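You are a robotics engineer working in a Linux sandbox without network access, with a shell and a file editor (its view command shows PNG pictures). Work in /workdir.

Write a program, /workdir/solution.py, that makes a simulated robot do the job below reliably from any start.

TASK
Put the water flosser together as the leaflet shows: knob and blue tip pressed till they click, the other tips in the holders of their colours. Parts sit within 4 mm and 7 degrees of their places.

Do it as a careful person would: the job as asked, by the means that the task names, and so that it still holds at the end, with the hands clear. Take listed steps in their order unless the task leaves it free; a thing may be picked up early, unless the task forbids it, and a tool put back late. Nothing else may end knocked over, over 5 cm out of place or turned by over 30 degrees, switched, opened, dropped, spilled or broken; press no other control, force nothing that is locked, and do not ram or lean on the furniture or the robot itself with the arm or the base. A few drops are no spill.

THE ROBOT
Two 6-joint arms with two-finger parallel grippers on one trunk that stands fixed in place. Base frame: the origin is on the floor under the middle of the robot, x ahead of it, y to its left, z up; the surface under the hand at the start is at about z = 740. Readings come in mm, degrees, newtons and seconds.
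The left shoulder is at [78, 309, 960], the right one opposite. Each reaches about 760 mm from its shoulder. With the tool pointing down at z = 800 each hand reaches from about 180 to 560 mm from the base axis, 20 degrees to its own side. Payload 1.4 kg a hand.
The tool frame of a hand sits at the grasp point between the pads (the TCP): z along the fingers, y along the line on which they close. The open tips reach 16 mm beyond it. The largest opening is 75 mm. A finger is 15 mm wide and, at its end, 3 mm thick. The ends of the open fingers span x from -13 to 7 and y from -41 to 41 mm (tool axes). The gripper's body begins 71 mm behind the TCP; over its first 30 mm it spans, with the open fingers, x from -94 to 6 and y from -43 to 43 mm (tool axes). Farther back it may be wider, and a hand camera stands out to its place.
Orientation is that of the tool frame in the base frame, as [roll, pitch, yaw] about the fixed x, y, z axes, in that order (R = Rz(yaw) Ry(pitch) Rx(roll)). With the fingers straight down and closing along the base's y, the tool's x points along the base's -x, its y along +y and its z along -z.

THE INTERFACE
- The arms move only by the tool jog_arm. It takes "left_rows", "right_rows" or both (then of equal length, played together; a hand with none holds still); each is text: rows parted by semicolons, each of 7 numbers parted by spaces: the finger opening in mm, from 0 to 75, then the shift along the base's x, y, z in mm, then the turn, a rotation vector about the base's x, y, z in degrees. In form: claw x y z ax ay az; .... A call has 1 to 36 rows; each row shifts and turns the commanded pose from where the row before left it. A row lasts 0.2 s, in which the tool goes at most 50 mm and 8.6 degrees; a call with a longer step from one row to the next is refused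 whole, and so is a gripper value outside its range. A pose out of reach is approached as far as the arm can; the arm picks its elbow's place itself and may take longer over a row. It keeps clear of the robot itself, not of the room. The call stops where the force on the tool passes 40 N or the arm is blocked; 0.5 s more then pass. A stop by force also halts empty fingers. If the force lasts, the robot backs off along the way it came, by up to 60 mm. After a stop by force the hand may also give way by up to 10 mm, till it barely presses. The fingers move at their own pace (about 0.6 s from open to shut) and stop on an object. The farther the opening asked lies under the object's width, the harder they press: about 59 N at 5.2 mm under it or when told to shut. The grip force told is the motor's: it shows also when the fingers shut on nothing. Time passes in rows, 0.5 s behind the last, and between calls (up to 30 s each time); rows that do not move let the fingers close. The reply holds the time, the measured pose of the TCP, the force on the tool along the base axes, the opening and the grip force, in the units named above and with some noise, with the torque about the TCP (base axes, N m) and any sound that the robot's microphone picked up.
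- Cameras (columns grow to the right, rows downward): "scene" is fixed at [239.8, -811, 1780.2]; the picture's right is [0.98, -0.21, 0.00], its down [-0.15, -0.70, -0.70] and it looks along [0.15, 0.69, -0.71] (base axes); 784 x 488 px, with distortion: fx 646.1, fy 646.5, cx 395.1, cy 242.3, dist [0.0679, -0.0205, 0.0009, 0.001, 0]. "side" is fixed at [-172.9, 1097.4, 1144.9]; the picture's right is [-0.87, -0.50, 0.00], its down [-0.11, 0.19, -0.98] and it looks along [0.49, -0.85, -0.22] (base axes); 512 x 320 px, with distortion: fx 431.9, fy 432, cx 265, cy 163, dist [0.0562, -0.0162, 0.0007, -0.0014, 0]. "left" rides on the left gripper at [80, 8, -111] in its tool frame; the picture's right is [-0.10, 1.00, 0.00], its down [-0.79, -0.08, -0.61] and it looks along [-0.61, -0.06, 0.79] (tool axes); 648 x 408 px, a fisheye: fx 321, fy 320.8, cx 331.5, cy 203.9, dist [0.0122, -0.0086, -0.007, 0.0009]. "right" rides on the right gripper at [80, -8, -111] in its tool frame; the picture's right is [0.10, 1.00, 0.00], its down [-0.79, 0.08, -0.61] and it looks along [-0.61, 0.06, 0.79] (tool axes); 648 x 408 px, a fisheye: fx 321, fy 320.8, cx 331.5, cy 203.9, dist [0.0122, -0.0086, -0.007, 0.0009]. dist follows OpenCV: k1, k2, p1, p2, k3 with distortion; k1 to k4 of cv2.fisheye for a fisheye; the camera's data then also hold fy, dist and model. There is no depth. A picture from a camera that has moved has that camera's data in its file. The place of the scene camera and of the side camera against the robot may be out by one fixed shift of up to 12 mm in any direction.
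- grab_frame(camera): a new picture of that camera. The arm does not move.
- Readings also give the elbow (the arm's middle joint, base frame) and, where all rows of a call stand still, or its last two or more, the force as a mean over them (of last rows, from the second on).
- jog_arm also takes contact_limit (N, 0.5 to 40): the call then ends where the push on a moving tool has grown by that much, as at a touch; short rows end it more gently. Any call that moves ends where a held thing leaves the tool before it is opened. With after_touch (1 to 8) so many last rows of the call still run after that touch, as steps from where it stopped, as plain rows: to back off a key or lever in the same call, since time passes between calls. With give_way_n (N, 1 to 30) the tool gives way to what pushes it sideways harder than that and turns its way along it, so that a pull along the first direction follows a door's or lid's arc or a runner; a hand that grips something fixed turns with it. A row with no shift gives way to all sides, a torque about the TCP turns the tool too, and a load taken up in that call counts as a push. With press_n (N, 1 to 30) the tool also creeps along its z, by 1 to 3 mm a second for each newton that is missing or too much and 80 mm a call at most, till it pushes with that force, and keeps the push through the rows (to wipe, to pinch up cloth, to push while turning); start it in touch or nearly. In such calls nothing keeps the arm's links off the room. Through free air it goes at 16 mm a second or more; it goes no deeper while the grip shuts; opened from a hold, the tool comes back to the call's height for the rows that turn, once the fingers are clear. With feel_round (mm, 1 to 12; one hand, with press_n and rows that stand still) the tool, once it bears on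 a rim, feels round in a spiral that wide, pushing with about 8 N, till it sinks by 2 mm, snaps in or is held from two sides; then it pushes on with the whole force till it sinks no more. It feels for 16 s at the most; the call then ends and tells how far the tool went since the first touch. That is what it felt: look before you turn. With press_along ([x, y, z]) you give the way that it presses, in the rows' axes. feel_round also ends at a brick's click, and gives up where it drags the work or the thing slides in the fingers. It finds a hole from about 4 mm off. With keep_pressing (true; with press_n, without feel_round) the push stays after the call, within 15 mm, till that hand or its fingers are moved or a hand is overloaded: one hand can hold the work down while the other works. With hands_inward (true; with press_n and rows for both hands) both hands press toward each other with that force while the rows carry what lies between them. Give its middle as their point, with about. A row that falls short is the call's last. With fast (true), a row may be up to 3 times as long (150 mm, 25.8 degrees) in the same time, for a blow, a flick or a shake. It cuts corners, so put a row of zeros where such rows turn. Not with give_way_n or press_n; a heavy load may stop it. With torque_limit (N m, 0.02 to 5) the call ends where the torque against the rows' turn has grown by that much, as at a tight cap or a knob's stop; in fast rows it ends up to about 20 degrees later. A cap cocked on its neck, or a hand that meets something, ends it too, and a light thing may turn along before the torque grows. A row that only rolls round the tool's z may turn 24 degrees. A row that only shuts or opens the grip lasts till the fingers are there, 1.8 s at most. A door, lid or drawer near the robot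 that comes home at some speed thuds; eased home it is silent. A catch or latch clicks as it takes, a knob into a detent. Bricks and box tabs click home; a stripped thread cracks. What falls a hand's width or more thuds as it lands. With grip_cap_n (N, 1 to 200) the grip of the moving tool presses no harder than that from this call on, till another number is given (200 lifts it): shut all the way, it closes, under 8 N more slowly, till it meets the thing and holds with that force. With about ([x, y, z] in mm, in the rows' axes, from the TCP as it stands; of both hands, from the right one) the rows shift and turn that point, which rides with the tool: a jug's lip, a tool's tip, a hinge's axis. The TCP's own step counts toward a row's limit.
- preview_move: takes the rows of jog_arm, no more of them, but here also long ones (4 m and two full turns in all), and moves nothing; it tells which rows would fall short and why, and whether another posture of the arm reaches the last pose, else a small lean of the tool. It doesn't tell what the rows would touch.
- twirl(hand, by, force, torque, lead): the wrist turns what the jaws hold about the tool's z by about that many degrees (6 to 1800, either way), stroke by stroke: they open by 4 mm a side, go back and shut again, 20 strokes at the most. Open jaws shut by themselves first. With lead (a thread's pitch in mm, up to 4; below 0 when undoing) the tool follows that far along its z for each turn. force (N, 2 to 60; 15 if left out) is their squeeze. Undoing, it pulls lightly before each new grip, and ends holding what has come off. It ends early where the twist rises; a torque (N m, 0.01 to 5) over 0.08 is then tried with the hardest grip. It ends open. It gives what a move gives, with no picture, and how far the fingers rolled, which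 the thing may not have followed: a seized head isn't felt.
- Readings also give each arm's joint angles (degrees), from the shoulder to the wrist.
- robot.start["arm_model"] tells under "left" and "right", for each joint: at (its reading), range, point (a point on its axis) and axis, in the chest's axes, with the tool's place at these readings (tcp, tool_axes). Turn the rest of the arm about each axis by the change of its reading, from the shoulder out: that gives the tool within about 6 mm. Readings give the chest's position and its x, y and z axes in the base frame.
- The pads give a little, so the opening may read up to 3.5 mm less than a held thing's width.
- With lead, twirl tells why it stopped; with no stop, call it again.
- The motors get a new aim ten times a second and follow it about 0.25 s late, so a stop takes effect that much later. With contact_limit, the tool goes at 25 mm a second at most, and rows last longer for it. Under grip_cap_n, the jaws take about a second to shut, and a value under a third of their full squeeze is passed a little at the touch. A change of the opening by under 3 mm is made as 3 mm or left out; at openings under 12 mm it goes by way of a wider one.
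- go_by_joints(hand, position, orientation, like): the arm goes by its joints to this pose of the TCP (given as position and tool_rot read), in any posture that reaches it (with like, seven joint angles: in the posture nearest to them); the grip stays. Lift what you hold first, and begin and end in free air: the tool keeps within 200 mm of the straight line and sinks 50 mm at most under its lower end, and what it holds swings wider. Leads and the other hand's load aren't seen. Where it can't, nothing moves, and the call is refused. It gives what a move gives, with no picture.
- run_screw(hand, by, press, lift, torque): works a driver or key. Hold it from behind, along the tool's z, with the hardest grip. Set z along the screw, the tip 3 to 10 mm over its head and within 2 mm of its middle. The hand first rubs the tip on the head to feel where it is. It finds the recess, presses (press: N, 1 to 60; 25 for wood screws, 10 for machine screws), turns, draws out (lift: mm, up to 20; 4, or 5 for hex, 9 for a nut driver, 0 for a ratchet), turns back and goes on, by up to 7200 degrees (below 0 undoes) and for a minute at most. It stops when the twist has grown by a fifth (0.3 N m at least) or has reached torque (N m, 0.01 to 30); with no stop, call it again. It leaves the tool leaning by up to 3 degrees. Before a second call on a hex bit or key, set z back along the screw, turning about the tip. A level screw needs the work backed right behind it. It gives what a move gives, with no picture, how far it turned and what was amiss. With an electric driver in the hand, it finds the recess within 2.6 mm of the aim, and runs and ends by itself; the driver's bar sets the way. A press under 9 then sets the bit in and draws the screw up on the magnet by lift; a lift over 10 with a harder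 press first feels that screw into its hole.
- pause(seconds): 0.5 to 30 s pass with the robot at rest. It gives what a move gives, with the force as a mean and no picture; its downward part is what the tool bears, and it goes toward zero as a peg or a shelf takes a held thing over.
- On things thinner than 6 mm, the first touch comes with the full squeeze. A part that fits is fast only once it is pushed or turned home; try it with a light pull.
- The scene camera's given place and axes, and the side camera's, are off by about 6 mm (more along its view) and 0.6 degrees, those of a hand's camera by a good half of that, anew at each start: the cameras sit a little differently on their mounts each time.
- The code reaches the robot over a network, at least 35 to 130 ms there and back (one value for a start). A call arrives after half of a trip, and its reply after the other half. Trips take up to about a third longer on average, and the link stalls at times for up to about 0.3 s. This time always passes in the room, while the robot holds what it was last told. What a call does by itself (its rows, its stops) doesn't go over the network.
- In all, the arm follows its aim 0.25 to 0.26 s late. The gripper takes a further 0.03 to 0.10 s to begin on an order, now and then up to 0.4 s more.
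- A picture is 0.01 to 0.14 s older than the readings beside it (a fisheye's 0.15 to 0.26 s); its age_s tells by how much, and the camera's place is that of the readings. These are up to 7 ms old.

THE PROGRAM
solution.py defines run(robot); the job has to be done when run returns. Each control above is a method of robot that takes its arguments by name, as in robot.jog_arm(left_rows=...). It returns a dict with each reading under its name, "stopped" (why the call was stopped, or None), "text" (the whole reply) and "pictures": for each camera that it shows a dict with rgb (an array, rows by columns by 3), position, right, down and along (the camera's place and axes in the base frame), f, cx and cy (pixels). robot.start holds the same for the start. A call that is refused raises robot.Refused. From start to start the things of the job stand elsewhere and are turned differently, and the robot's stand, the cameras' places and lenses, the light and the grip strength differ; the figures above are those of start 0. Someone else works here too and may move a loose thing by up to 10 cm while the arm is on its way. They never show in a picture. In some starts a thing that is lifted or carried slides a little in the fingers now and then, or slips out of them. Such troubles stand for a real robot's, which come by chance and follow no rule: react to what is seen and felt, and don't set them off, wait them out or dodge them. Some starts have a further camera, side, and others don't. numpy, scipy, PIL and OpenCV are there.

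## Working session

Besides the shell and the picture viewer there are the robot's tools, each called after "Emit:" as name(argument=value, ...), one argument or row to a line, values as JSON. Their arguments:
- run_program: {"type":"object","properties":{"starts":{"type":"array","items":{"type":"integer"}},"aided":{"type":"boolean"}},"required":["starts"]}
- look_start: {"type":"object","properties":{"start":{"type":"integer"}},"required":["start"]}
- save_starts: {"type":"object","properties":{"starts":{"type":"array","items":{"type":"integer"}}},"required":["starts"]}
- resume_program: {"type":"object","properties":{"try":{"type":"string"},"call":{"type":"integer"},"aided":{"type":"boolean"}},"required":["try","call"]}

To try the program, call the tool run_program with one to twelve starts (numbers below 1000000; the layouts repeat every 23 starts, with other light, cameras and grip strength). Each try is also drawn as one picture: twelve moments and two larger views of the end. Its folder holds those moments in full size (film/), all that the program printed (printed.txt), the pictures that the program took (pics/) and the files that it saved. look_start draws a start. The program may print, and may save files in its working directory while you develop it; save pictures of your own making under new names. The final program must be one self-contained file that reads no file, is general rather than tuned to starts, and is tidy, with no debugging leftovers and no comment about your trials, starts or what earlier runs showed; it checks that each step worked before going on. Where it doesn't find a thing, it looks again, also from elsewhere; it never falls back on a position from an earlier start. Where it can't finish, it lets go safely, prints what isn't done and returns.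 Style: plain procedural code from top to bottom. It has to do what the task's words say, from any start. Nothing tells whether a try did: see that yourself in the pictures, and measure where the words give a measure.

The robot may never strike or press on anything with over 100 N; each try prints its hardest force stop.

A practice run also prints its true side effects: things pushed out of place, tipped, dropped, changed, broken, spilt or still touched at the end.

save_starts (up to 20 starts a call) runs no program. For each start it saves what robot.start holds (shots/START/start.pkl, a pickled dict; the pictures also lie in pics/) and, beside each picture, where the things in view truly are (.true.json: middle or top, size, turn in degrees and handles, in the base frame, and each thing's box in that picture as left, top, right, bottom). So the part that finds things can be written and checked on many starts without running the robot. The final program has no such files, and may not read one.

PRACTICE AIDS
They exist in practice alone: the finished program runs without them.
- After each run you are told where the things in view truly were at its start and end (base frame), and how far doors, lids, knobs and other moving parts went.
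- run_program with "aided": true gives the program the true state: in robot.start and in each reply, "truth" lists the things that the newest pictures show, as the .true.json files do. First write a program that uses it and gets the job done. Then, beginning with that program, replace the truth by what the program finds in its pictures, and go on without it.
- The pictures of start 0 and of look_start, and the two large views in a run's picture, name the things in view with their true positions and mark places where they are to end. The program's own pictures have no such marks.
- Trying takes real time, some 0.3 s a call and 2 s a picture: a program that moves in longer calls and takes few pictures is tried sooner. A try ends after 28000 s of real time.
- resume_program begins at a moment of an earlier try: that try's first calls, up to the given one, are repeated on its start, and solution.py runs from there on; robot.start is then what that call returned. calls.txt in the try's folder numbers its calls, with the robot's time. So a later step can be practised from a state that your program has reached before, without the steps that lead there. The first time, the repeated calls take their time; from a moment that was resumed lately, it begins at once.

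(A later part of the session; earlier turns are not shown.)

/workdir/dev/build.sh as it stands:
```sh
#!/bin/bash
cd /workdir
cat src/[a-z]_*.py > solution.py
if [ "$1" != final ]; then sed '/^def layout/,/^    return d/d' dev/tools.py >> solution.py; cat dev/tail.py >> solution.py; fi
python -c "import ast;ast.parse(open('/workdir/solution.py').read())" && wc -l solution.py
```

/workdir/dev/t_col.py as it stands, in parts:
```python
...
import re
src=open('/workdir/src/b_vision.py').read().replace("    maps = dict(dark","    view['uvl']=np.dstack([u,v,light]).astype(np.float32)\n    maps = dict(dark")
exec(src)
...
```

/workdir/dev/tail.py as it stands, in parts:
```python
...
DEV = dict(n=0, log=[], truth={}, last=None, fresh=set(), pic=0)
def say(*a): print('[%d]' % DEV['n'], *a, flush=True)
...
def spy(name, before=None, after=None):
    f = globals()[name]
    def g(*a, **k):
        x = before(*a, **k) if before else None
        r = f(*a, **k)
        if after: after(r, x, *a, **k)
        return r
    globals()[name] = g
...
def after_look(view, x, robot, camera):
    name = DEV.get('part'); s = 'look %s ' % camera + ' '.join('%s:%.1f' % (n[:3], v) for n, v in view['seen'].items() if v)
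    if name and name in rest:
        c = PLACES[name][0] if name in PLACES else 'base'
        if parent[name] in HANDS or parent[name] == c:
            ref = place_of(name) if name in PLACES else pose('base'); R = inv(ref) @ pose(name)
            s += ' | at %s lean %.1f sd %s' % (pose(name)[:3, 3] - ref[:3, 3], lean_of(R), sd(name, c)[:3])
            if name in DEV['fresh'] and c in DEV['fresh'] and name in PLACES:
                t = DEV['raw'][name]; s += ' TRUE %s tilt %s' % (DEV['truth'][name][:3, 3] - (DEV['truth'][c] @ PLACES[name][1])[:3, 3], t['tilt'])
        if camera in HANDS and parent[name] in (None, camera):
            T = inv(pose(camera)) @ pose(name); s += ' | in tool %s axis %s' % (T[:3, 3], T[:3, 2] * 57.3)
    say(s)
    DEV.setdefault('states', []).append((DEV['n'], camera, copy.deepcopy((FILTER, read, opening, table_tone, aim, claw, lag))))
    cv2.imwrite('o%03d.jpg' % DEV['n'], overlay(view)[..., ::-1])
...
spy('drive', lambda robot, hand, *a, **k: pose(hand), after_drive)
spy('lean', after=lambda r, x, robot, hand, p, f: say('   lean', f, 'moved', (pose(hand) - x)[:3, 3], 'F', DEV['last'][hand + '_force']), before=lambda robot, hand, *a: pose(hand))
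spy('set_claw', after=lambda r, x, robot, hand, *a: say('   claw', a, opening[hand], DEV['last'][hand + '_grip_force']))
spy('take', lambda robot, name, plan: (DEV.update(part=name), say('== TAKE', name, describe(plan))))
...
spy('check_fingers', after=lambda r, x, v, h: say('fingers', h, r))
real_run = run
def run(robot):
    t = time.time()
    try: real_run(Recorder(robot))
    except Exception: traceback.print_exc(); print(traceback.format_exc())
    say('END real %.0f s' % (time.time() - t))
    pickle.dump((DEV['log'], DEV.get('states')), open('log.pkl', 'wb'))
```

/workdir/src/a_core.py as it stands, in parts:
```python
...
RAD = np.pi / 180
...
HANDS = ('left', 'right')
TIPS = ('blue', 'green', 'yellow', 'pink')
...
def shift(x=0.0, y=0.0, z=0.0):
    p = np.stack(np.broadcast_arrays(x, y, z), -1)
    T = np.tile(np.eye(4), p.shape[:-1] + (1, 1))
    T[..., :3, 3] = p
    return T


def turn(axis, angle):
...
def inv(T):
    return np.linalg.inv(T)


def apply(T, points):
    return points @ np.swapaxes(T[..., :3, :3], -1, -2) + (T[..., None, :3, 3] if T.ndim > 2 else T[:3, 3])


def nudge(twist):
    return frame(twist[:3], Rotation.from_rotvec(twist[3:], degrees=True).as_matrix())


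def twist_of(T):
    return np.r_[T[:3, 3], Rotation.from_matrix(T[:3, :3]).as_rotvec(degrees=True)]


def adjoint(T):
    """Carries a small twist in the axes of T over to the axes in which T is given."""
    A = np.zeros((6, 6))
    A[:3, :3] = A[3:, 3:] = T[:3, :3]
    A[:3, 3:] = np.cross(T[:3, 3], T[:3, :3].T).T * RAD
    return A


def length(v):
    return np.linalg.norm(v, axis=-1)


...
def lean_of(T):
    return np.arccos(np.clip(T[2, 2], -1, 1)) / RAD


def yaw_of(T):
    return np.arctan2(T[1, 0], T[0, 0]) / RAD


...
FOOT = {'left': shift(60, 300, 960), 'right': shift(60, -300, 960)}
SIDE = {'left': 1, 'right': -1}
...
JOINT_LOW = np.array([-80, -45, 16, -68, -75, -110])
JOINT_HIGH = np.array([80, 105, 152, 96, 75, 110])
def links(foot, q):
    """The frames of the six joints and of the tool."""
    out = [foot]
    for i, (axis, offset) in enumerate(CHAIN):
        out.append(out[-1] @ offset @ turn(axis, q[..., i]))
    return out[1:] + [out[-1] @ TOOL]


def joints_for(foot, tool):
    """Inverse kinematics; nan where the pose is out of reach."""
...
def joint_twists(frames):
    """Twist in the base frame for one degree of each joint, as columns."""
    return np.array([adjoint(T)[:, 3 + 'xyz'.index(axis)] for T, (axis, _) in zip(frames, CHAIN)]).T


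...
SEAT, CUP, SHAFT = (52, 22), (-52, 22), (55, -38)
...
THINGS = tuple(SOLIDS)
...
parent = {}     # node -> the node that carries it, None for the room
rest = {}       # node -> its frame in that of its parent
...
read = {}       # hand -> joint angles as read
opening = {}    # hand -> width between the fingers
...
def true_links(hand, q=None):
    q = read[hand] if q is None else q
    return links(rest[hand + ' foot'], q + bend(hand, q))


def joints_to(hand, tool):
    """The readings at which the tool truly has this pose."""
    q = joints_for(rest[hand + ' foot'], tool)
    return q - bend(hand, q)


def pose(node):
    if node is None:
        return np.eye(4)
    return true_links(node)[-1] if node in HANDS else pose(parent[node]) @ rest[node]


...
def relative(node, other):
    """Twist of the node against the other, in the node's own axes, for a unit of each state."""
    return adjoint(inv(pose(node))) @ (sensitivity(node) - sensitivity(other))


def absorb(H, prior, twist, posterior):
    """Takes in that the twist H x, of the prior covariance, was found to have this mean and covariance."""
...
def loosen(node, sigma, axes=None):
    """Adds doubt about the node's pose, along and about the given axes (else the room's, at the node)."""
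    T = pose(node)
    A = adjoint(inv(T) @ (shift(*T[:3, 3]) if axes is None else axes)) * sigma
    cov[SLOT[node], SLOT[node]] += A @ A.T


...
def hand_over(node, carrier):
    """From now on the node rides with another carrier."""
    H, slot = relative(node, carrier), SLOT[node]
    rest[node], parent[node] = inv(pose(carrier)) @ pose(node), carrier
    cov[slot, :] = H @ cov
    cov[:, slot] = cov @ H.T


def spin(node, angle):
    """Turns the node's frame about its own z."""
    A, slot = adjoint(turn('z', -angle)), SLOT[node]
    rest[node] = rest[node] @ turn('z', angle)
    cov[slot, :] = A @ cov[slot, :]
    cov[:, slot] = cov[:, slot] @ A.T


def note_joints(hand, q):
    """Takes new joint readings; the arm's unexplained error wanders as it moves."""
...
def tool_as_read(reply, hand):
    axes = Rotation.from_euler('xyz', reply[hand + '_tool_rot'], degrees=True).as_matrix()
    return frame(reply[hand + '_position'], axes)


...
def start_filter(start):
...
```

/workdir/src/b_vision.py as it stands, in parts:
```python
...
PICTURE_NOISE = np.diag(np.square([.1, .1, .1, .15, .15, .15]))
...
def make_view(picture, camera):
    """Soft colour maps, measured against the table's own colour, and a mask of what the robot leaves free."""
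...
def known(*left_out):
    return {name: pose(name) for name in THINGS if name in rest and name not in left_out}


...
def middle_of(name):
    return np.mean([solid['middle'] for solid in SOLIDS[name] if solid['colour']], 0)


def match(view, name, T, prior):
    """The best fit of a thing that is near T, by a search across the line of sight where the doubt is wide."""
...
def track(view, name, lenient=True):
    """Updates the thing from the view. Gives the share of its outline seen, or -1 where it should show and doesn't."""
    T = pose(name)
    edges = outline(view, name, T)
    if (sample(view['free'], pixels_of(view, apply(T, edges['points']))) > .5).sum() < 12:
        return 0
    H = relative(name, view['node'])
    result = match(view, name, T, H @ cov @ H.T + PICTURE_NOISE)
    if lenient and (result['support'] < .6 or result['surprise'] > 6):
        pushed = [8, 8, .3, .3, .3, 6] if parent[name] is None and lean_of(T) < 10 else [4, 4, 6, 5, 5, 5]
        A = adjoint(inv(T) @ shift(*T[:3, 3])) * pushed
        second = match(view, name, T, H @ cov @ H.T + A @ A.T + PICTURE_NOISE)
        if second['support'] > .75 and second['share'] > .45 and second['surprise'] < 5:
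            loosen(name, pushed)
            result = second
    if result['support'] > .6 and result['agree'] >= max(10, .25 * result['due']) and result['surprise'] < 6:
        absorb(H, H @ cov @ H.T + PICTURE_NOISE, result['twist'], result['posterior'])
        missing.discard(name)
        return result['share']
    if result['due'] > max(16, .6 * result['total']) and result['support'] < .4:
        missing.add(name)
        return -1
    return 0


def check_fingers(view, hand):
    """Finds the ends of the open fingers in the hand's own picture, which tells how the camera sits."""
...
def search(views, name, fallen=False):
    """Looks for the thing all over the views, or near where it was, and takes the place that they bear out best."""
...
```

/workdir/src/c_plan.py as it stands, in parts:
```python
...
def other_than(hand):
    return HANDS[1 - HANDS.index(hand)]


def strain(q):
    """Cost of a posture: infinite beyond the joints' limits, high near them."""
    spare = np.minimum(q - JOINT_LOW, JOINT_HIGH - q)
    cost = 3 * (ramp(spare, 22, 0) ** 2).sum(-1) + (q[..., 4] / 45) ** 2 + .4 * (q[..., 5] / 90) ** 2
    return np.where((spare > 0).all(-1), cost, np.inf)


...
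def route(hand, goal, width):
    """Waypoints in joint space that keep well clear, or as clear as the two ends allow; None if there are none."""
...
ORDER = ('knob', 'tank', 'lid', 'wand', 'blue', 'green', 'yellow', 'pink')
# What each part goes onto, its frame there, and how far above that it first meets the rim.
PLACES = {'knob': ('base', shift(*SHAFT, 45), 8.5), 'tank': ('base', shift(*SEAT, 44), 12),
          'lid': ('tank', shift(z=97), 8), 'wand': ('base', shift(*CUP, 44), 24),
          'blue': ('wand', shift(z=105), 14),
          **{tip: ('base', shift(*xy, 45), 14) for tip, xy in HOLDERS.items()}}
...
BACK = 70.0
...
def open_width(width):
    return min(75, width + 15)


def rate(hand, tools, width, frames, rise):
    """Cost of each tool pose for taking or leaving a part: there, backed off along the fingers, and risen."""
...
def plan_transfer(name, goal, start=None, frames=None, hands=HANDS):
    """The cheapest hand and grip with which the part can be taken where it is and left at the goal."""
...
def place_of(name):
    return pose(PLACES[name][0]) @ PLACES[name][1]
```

```bash
cd /workdir && cat > src/d_move.py <<'E'


# ---------------------------------------------------------------- moving

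STIFFNESS = np.array([75, 75, 75, 27, 27, 27])      # N m per radian
PARKED = np.array([15, 0, 95, 75, 0, 0])
FINE = [1, 3, 4]    # the joints that make small corrections: shoulder, wrist pitch and wrist side
aim = {}        # hand -> joint angles as commanded
claw = {}       # hand -> opening as commanded
droop = {}      # hand -> command less reading, in the middle of each joint's friction
friction = {}   # hand -> degrees by which each joint trails its command
kick = {}       # hand -> the pulse that just starts each fine joint, downward and upward
clicks = []


def start_arms():
    for hand in HANDS:
        aim[hand], claw[hand], droop[hand] = read[hand], 75, np.zeros(6)
        friction[hand] = np.array([.45, 1.3, 1.05, 1.05, .8, .7])
        kick[hand] = np.array([[1.9, 1.4, 1.2]] * 2)


def note(reply):
    for hand in HANDS:
        note_joints(hand, joints_for(FOOT[hand], tool_as_read(reply, hand)))
        opening[hand] = reply[hand + '_grip_width']
    heard = reply['text'].partition('heard:')[2]
    if 'click' in heard or 'snap' in heard:
        clicks.append(reply['time_s'])
    return reply


def spaced(corners, pace):
    """Postures along the corners, the tool going at most pace mm from one to the next."""
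    out = []
    for a, b in zip(corners, corners[1:]):
        tools = links(np.eye(4), np.linspace(a, b, 9))[-1]
        steps = np.array([twist_of(T) for T in inv(tools[:-1]) @ tools[1:]])
        size = 8 * max(length(steps[:, :3]).max(), 5.5 * length(steps[:, 3:]).max())
        out += list(np.linspace(a, b, int(size / pace) + 2)[1:])
    return out


def send(robot, hand, commands, **options):
    """Commands these joint angles in turn and lets the arm come to rest. Tells whether it ran to the end."""
    commands = spaced([aim[hand], *commands, commands[-1]], 44)
    for first in range(0, len(commands), 36):
        batch = [aim[hand], *commands[first:first + 36]]
        tools = links(FOOT[hand], np.array(batch))[-1]
        turns = Rotation.from_matrix((tools[1:] @ inv(tools[:-1]))[:, :3, :3]).as_rotvec(degrees=True)
        rows = np.c_[np.full(len(turns), claw[hand]), np.diff(tools[:, :3, 3], axis=0), turns]
        text = '; '.join(' '.join(f'{value:.3f}' for value in row) for row in rows)
        reply = note(robot.jog_arm(**{hand + '_rows': text}, **options))
        aim[hand] = batch[-1]
        if reply['stopped']:
            aim[hand] = read[hand]
            return False
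    return True


def leading(hand, corners, pace):
    """Commands that take the joints along the corners, each led by its friction, and the way each last went."""
    at, way, commands = read[hand], np.zeros(6), []
    for q in spaced([at, *corners], pace):
        moving = np.abs(q - at) > .1
        way = np.where(moving, np.sign(q - at), way)
        lead = droop[hand] + way * friction[hand]
        if not commands:
            commands.append(at + lead)
        at = np.where(moving, q, at)
        commands.append(at + lead)
    return commands, way


def drive(robot, hand, corners, pace):
    """Takes the joints along the corners through free air, and learns their friction from where they stop."""
    before = np.vstack([read[hand], *corners])
    commands, way = leading(hand, corners, pace)
    if not send(robot, hand, commands):
        return False
    slid = (way * (read[hand] - before).max(0) > .4) | (way * (read[hand] - before).min(0) > .4)
    surprise = slid * np.clip(aim[hand] - read[hand] - droop[hand] - way * friction[hand], -1.5, 1.5)
    droop[hand] = droop[hand] + .5 * surprise
    friction[hand] = np.clip(friction[hand] + .2 * way * surprise, .2, 2.2)
    return True


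def line_to(hand, tool):
    """Postures that take the tool straight to this pose."""
    here = pose(hand)
    twist = twist_of(inv(here) @ tool)
    count = int(max(length(twist[:3]), 4 * length(twist[3:])) / 20) + 1
    corners = joints_to(hand, np.array([here @ nudge(twist * (i + 1) / count) for i in range(count)]))
    if not (np.abs(corners - np.clip(corners, JOINT_LOW - 4, JOINT_HIGH + 4)) == 0).all():
        raise RuntimeError(f'the {hand} hand was sent out of reach')
    return list(corners)


def steer(robot, hand, tool, pace=12):
    return drive(robot, hand, line_to(hand, tool), pace)


def rates(hand, point):
    """How a point that rides with the tool moves for one degree of each joint."""
    return (adjoint(shift(*-point)) @ joint_twists(true_links(hand)))[:3]


def home_in(robot, hand, point, goal, across, along):
    """Brings a point that rides with the tool to the goal, to within so much across and along the shoulder's way.

    Joints that are led slowly stick and then jump, so the last millimetres are made by short pulses."""
    local, steered = apply(inv(pose(hand)), point), 0
    for _ in range(14):
        point = apply(pose(hand), local)
        J = rates(hand, point)[:, FINE]
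        need, sizes = np.linalg.solve(J, goal - point), length(J.T)
        sideways = length(np.cross(J.T, J[:, 0])) / sizes[0]
        off = np.abs(need) * np.r_[sizes[0], sideways[1:]] > [along, .7 * across, .7 * across]
        if not off.any():
            break
        if np.abs(need).max() > 1.3 and steered < 3:
            steered += 1
            steer(robot, hand, shift(*(goal - point)) @ pose(hand), 8)
            continue
        need, way, before = np.clip(need, -1.3, 1.3) * off, (need > 0).astype(int), read[hand]
        pulse = np.sign(need) * kick[hand][way, [0, 1, 2]] + 1.2 * need
        middle, axes = before + droop[hand], np.eye(6)[FINE]
        send(robot, hand, [middle, middle + pulse @ axes, middle + .7 * need @ axes])
        short = np.sign(need) * (need - (read[hand] - before)[FINE])
        kick[hand][way, [0, 1, 2]] += np.clip(np.where(short > .6 * np.abs(need), short + .1, short), -.5, .35) * off
        kick[hand] = np.clip(kick[hand], .6, 3.2)


def set_claw(robot, hand, width, squeeze=200):
    claw[hand] = width
    send(robot, hand, [read[hand] + droop[hand]] * 5, grip_cap_n=squeeze)


def ease(robot, hand):
    """Takes the push out of the arm."""
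    send(robot, hand, spaced([aim[hand], read[hand] + droop[hand]], 15))


def push(robot, hand, point, move, force):
    """Moves the tool by so much, and leads the joints on till the point would press that way with the force."""
    commands = leading(hand, line_to(hand, shift(*move) @ pose(hand)), 4)[0]
    lead = rates(hand, point).T @ move / length(move) * force / 1000 / RAD / STIFFNESS / RAD
    if np.abs(aim[hand] - read[hand]).max() > 3.5:
        commands = [aim[hand], commands[-1] + lead]
    else:
        commands.append(commands[-1] + lead)
    return send(robot, hand, commands[:-1] + spaced(commands[-2:], 10))


def travel(robot, hand, tool, width=None):
    """Goes to the pose by a clear way, the other arm making room if need be."""
    goal = joints_to(hand, tool)
    span = max(opening[hand], width or 0)
    corners = route(hand, goal, span)
    if corners is None:
        park(robot, other_than(hand))
        corners = route(hand, goal, span)
    if corners is None:
        raise RuntimeError(f'the {hand} hand found no clear way')
    claw[hand] = claw[hand] if width is None else width
    return drive(robot, hand, corners, 30)


def park(robot, hand):
    goal = PARKED * [SIDE[hand], 1, 1, 1, 1, 1]
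    corners = route(hand, goal, opening[hand]) if np.abs(goal - read[hand]).max() > 5 else None
    if corners is not None:
        drive(robot, hand, corners, 36)
E
cat > src/e_task.py <<'E'


# ---------------------------------------------------------------- looking

VANTAGES = ((380, 230, 970, -25, 0), (400, 150, 1000, -50, 25), (400, 380, 980, 10, 20), (330, 200, 1000, -65, 0))


def look(robot, camera):
    """Takes a picture and updates everything that it shows."""
    view = make_view(robot.grab_frame(camera=camera)['pictures'][camera], camera)
    view['seen'] = {name: track(view, name) for name in THINGS if name in rest}
    return view


def lacking(names):
    return [name for name in names if name not in rest or name in missing]


def find(views, name, fallen=False):
    found = search(views, name, fallen)
    if found and name in TIPS and 'block' in rest and lean_of(pose(name)) < 20:
        spin(name, yaw_of(pose('block')) - yaw_of(pose(name)))
    return found


def look_about(robot, hand):
    """Looks with the hand's camera and the scene's, and finds what stands on the table elsewhere than it did."""
    views = [look(robot, hand), look(robot, 'scene')]
    for name in lacking(THINGS):
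        if parent.get(name) is None:
            find(views, name)
    return views


def survey(robot, names):
    """Looks over the table from one place after another till these things are found."""
    for x, y, z, bearing, tilt in VANTAGES:
        for hand in HANDS:
            park(robot, other_than(hand))
            travel(robot, hand, shift(x, SIDE[hand] * y, z) @ turn('z', SIDE[hand] * bearing) @ turn('y', 180 - tilt))
            check_fingers(look_about(robot, hand)[0], hand)
        if not lacking(names):
            return
    raise RuntimeError('not found: ' + ', '.join(lacking(names)))


# ---------------------------------------------------------------- taking and leaving

def raised(hand, tool, most):
    """The pose raised by as much of this height as the arm reaches."""
    tools = shift(z=np.linspace(most, 0, 8)) @ tool
    return tools[np.argmax(strain(joints_to(hand, tools)) < strain(joints_to(hand, tool)) + 3)]


def take(robot, name, plan):
    """Grips the part; tells whether the hand holds it."""
    hand, (_, width, squeeze, _) = plan['hand'], plan['hold']
    first = pose(name)[:3, 3]
    grip = shift(*-first) @ pose(name) @ plan['grip']

    def backed(distance):
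        return shift(*pose(name)[:3, 3]) @ grip @ shift(z=-distance)

    travel(robot, hand, raised(hand, backed(BACK), 70), open_width(width))
    look_about(robot, hand)
    for distance in (BACK, BACK / 2.2, 0):
        if name in missing or length(pose(name)[:3, 3] - first) > 30:
            return False
        steer(robot, hand, backed(distance))
        look(robot, hand)
    for _ in range(3):
        off = np.abs((inv(backed(0)) @ pose(hand))[:3, 3])
        if off[1] < .7 and off.max() < 1.8:
            break
        home_in(robot, hand, pose(hand)[:3, 3], backed(0)[:3, 3], .7, 1.2)
        look(robot, hand)
    set_claw(robot, hand, 0, squeeze)
    if abs(opening[hand] - width + 1) > 3.5:
        return False
    hand_over(name, hand)
    loosen(name, [.3, 1, .3, 2, .7, 2], pose(hand))
    look(robot, hand)
    steer(robot, hand, shift(z=40) @ pose(hand))
    look(robot, hand)
    return True


def leave(robot, name, carrier, width):
    hand = parent[name]
    ease(robot, hand)
    hand_over(name, carrier)
    loosen(name, [1, 1, 1.5, 1.5, 1.5, 1.5])
    set_claw(robot, hand, open_width(width))
    steer(robot, hand, pose(hand) @ shift(z=-BACK))


def height_of(name):
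    return (inv(place_of(name)) @ pose(name))[2, 3]


def put(robot, name, plan):
    hand = plan['hand']
    carrier, local, rim = PLACES[name]
    spins = turn('z', np.arange(0, 360, 6))
    costs = rate(hand, place_of(name) @ spins @ inv(rest[name]), open_width(plan['hold'][1]), known(name), 40)
    local = local @ spins[costs.argmin()]

    def above(height):
        return pose(carrier) @ local @ shift(z=height)

    travel(robot, hand, raised(hand, above(rim + 25) @ inv(rest[name]), 40))
    look_about(robot, hand)
    steer(robot, hand, above(rim + 20) @ inv(rest[name]))
    look(robot, hand)
    for nearby in ((0, 0), (-1.8, 0), (1.8, 0), (0, 1.6), (0, -1.6), (-3.6, 0), (3.6, 0)):
        steer(robot, hand, above(rim + 8) @ inv(rest[name]))
        look(robot, 'scene')
        for _ in range(4):
            look(robot, hand)
            point = pose(name)[:3, 3]
            way = rates(hand, point)[:, 1] / -rates(hand, point)[2, 1]
            mouth = above(rim)[:3, 3] + (turn('z', read[hand][0]) @ shift(*nearby))[:3, 3]
            gap = (point - mouth)[2]
            if length(point + gap * way - mouth) < .5 and 2 < gap < 8:
                break
            home_in(robot, hand, point, mouth - 5 * way, .35, 2)
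        dip = read[hand] + np.eye(6)[1] * (gap + 4) / -rates(hand, point)[2, 1]
        send(robot, hand, leading(hand, [dip], 3)[0])
        push(robot, hand, pose(name)[:3, 3], -pose(carrier)[:3, 2] * max(height_of(name), 3), 4)
        look(robot, hand)
        if height_of(name) < rim - 3:
            break
        ease(robot, hand)
        steer(robot, hand, shift(z=12) @ pose(hand))
    if name in ('knob', 'blue'):
        for force in (9, 14, 19, 24, 28):
            if len(clicks) > plan['heard']:
                break
            push(robot, hand, pose(name)[:3, 3], -pose(carrier)[:3, 2] * 3, force)
    look(robot, hand)
    leave(robot, name, carrier, plan['hold'][1])
    look(robot, hand)


def run(robot):
    start_filter(robot.start)
    start_arms()
    views = [make_view(robot.start['pictures'][camera], camera) for camera in ('scene', *HANDS)]
    for hand, view in zip(HANDS, views[1:]):
        check_fingers(view, hand)
    for name in THINGS:
        find(views, name)
    survey(robot, THINGS)
    for name in ORDER:
        for attempt in range(3):
            plan = plan_transfer(name, place_of(name))
            plan['heard'] = len(clicks)
            park(robot, other_than(plan['hand']))
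            if take(robot, name, plan):
                put(robot, name, plan)
                break
        else:
            print('not taken', name)
            return
    for hand in HANDS:
        park(robot, hand)
E
python - <<'E'
p='/workdir/src/c_plan.py'; s=open(p).read()
s=s.replace("shift(*SHAFT, 45), 8.5)","shift(*SHAFT, 44), 9.3)")
open(p,'w').write(s)
p='/workdir/src/b_vision.py'; s=open(p).read()
s=s.replace('''    H = relative(name, view['node'])
    result = match(view, name, T, H @ cov @ H.T + PICTURE_NOISE)
''','''    H, noise = relative(name, view['node']), PICTURE_NOISE.copy()
    if name not in ('base', 'block', 'leaflet'):
        sight = middle_of(name) - apply(inv(T), pose(view['node'])[:3, 3])
        noise[:3, :3] += np.outer(sight, sight) * (.03 if parent[name] == parent[view['node']] is not None else .01) ** 2
    result = match(view, name, T, H @ cov @ H.T + noise)
''').replace("A @ A.T + PICTURE_NOISE)","A @ A.T + noise)").replace("absorb(H, H @ cov @ H.T + PICTURE_NOISE, result","absorb(H, H @ cov @ H.T + noise, result")
open(p,'w').write(s)
p='/workdir/dev/tail.py'; s=open(p).read()
s=s.replace("aim, claw, lag))","aim, claw, droop, friction, kick))")
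i=s.index("spy('lean'"); j=s.index("spy('set_claw'")
s=s[:i]+'''spy('push', after=lambda r, x, robot, hand, p, m, f: say('   push', m, f, 'moved', (pose(hand) - x)[:3, 3], 'F', DEV['last'][hand + '_force']), before=lambda robot, hand, *a: (say('   before push', pose(DEV['part'])[:3, 3] - place_of(DEV['part'])[:3, 3]) if DEV['part'] in PLACES else 0, pose(hand))[1])
spy('home_in', lambda robot, hand, p, *a: (DEV['n'], apply(inv(pose(hand)), p)), lambda r, x, robot, hand, p, g, *a: say('   home', g - p, 'calls', DEV['n'] - x[0], 'res', apply(pose(hand), x[1]) - g, 'kick', kick[hand].ravel(), 'fr', friction[hand], 'dr', droop[hand]))
'''+s[j:]
s=s.replace("real_run = run",'''EVENTS = []; DEPTH = [0]
def record(name):
    f = globals()[name]
    def g(*a, **k):
        if not DEPTH[0]:
            if name == 'make_view': EVENTS.append(('truth', (DEV['n'], DEV.get('part'), dict(DEV['truth']), set(DEV['fresh']), DEV.get('raw')), {}))
            def plain(x): return ('view', x['id']) if isinstance(x, dict) and 'colours' in x else [plain(y) for y in x] if isinstance(x, list) else x
            EVENTS.append((name, [plain(x) for x in a], k))
        DEPTH[0] += 1
        try: r = f(*a, **k)
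        finally: DEPTH[0] -= 1
        if name == 'make_view': r['id'] = len(EVENTS) - 1
        return r
    globals()[name] = g
for n_ in ('start_filter', 'note', 'make_view', 'track', 'search', 'check_fingers', 'hand_over', 'loosen', 'spin', 'settle', 'forget'): record(n_)
real_run = run''').replace("pickle.dump((DEV['log'], DEV.get('states')), open('log.pkl', 'wb'))","pickle.dump((DEV['log'], DEV.get('states'), EVENTS), open('log.pkl', 'wb'))")
open(p,'w').write(s)
E
dev/build.sh
```

```text
1373 solution.py
```

Emit:
run_program(
  starts=[20],
  aided=true,
)

```text
start 20: the program ran to its end; ended at 586 s after 451 calls; force stops 0; side effects: none; picture: runs/014_start20/film.png
truly, at the start (base frame, mm): flosser base middle [569.0, 129.0, 774.0], turned -91.0 degrees; flosser tank middle [532.0, -126.0, 792.0], turned -47.0 degrees; flosser tank lid middle [519.0, -241.0, 752.0], turned 72.0 degrees; flosser wand middle [387.0, 45.0, 799.0], turned -126.0 degrees; pink flosser tip middle [389.0, 135.0, 792.0], turned -99.0 degrees; yellow flosser tip middle [411.0, 269.0, 792.0], turned -99.0 degrees; green flosser tip middle [396.0, 180.0, 792.0], turned -99.0 degrees; pressure knob middle [385.0, -119.0, 748.0], turned -169.0 degrees; blue flosser tip middle [403.0, 224.0, 792.0], turned -99.0 degrees; tip block middle [401.0, 202.0, 750.0], turned -99.0 degrees
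truly, at the end (base frame, mm): flosser base middle [570.0, 129.0, 774.0], turned -92.0 degrees; flosser tank middle [590.0, 75.0, 836.0], turned -25.0 degrees; flosser tank lid middle [590.0, 75.0, 894.0], turned 93.0 degrees; flosser wand middle [594.0, 181.0, 843.0], turned -93.0 degrees; pink flosser tip middle [533.0, 203.0, 831.0], turned -111.0 degrees; yellow flosser tip middle [532.0, 168.0, 831.0], turned -143.0 degrees; green flosser tip middle [531.0, 131.0, 831.0], turned -104.0 degrees; pressure knob middle [530.0, 75.0, 792.0], turned -135.0 degrees; blue flosser tip middle [591.0, 181.0, 940.0], turned -110.0 degrees; tip block middle [402.0, 202.0, 750.0], turned -100.0 degrees
 res [1.5 0.7 0.9] dq [-0.1  -0.05 -0.26  0.16 -0.59  0.08] F [0.9 1.3 2.2]
[422] look scene bas:0.2 blo:1.0 lea:0.7 lid:0.8 | at [ 1.9  1.1 22.9] lean 0.6 sd [0.7 0.7 0.7] TRUE [ 3.5  2.  23. ] tilt 2
[423] look left bas:0.8 blo:0.5 lea:0.6 kno:1.0 gre:0.8 yel:0.7 pin:0.7 | at [ 3.1  2.6 23.2] lean 0.7 sd [0.3 0.4 0.2] TRUE [ 3.5  2.  23. ] tilt 2 | in tool [18.1 -0.2 30.8] axis [-42.6   0.1 -38.3]
[426]    home [-1.3 -2.7 -4.2] calls 3 res [ 0.3 -0.   1.2] kick [3.2 3.1 1.6 2.7 1.5 1.8] fr [0.4 1.3 1.  1.4 1.  0.5] dr [ 0.7 -1.9  0.3 -0.9  1.7 -0.5]
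[427] look left bas:0.7 blo:0.6 lea:0.6 tan:0.4 kno:1.0 gre:0.8 yel:0.8 pin:0.6 | at [ 1.5 -0.6 19.5] lean 0.8 sd [0.3 0.4 0.2] TRUE [ 1.5 -1.1 19. ] tilt 1 | in tool [18.  -0.2 31. ] axis [-42.5   0.2 -38.5]
[439]    home [ 0.3  0.5 -0.5] calls 12 res [-0.1 -0.2 -0. ] kick [3.2 2.7 1.4 2.8 1.1 1.6] fr [0.4 1.3 1.  1.4 1.  0.5] dr [ 0.7 -1.9  0.3 -0.9  1.7 -0.5]
[440] look left bas:0.8 blo:0.5 lea:0.6 tan:0.3 kno:1.0 gre:0.8 yel:0.8 pin:0.5 | at [ 1.7 -0.8 18.6] lean 1.1 sd [0.3 0.4 0.2] TRUE [ 2.5 -1.1 18. ] tilt 1 | in tool [17.9 -0.2 31.1] axis [-42.3   0.2 -38.7]
[441]    home [0.1 0.7 0.4] calls 1 res [ 0.1  0.1 -0.7] kick [3.2 2.7 1.3 2.8 1.5 1.6] fr [0.4 1.3 1.  1.4 1.  0.5] dr [ 0.7 -1.9  0.3 -0.9  1.7 -0.5]
[442] look left bas:0.8 blo:0.5 lea:0.6 tan:0.5 kno:1.0 gre:0.8 yel:0.8 pin:0.5 | at [ 1.8 -0.2 18.3] lean 1.1 sd [0.3 0.4 0.2] TRUE [ 2.5 -0.1 18. ] tilt 1 | in tool [17.9 -0.2 31.2] axis [-42.2   0.3 -38.8]
[443]    before push [-0.6  0.2 11.5]
[444]    push [ -0.1  -0.1 -11.5] 4 moved [  0.5  -0.5 -12.6] F [-0.3, 1.7, 6.8]
[445] look left bas:0.9 blo:0.6 lea:0.5 tan:0.5 kno:1.0 gre:0.7 yel:0.3 | at [ 0.6 -0.7 -0. ] lean 1.1 sd [0.3 0.4 0.2] TRUE [ 1.5 -0.1  0. ] tilt 1 | in tool [17.8 -0.2 31.2] axis [-42.2   0.3 -38.8]
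[446] look left bas:0.8 blo:0.6 lea:0.5 tan:0.5 kno:1.0 gre:0.7 yel:0.3 pin:0.5 | at [  0.3  -3.3 -17.7] lean 6.6 sd [2.1 3.  0.8] TRUE [ 1.5 -0.1  0. ] tilt 1 | in tool [29.9 -1.8 44.4] axis [-46.7   1.5 -33.2]
[448]    claw (29,) 28.5 0.1
[449]    drive l n4 go [-32.1  41.5  46.4] res [-0.9  0.9 -1.3] dq [ 0.07  0.07  0.1   0.18 -0.03  0.58] F [ 5.8  0.4 -2.1]
[450] look left bas:0.8 blo:0.8 lea:0.5 tan:0.7 wan:-1.0 lid:0.5 kno:1.0 gre:0.8 yel:0.8 pin:0.7 | at [ 3.4 -4.4 -8.7] lean 7.4 sd [1.9 2.6 1.2] TRUE [ 0.5 -0.1  0. ] tilt 0
[451]    drive l n3 go [-174.1  117.8   97. ] res [-2.6 -2.  -4.8] dq [ 0.91 -0.86  2.02 -1.47  1.87 -0.19] F [-0.2 -0.9 -3.9]
[451] END real 672 s
```

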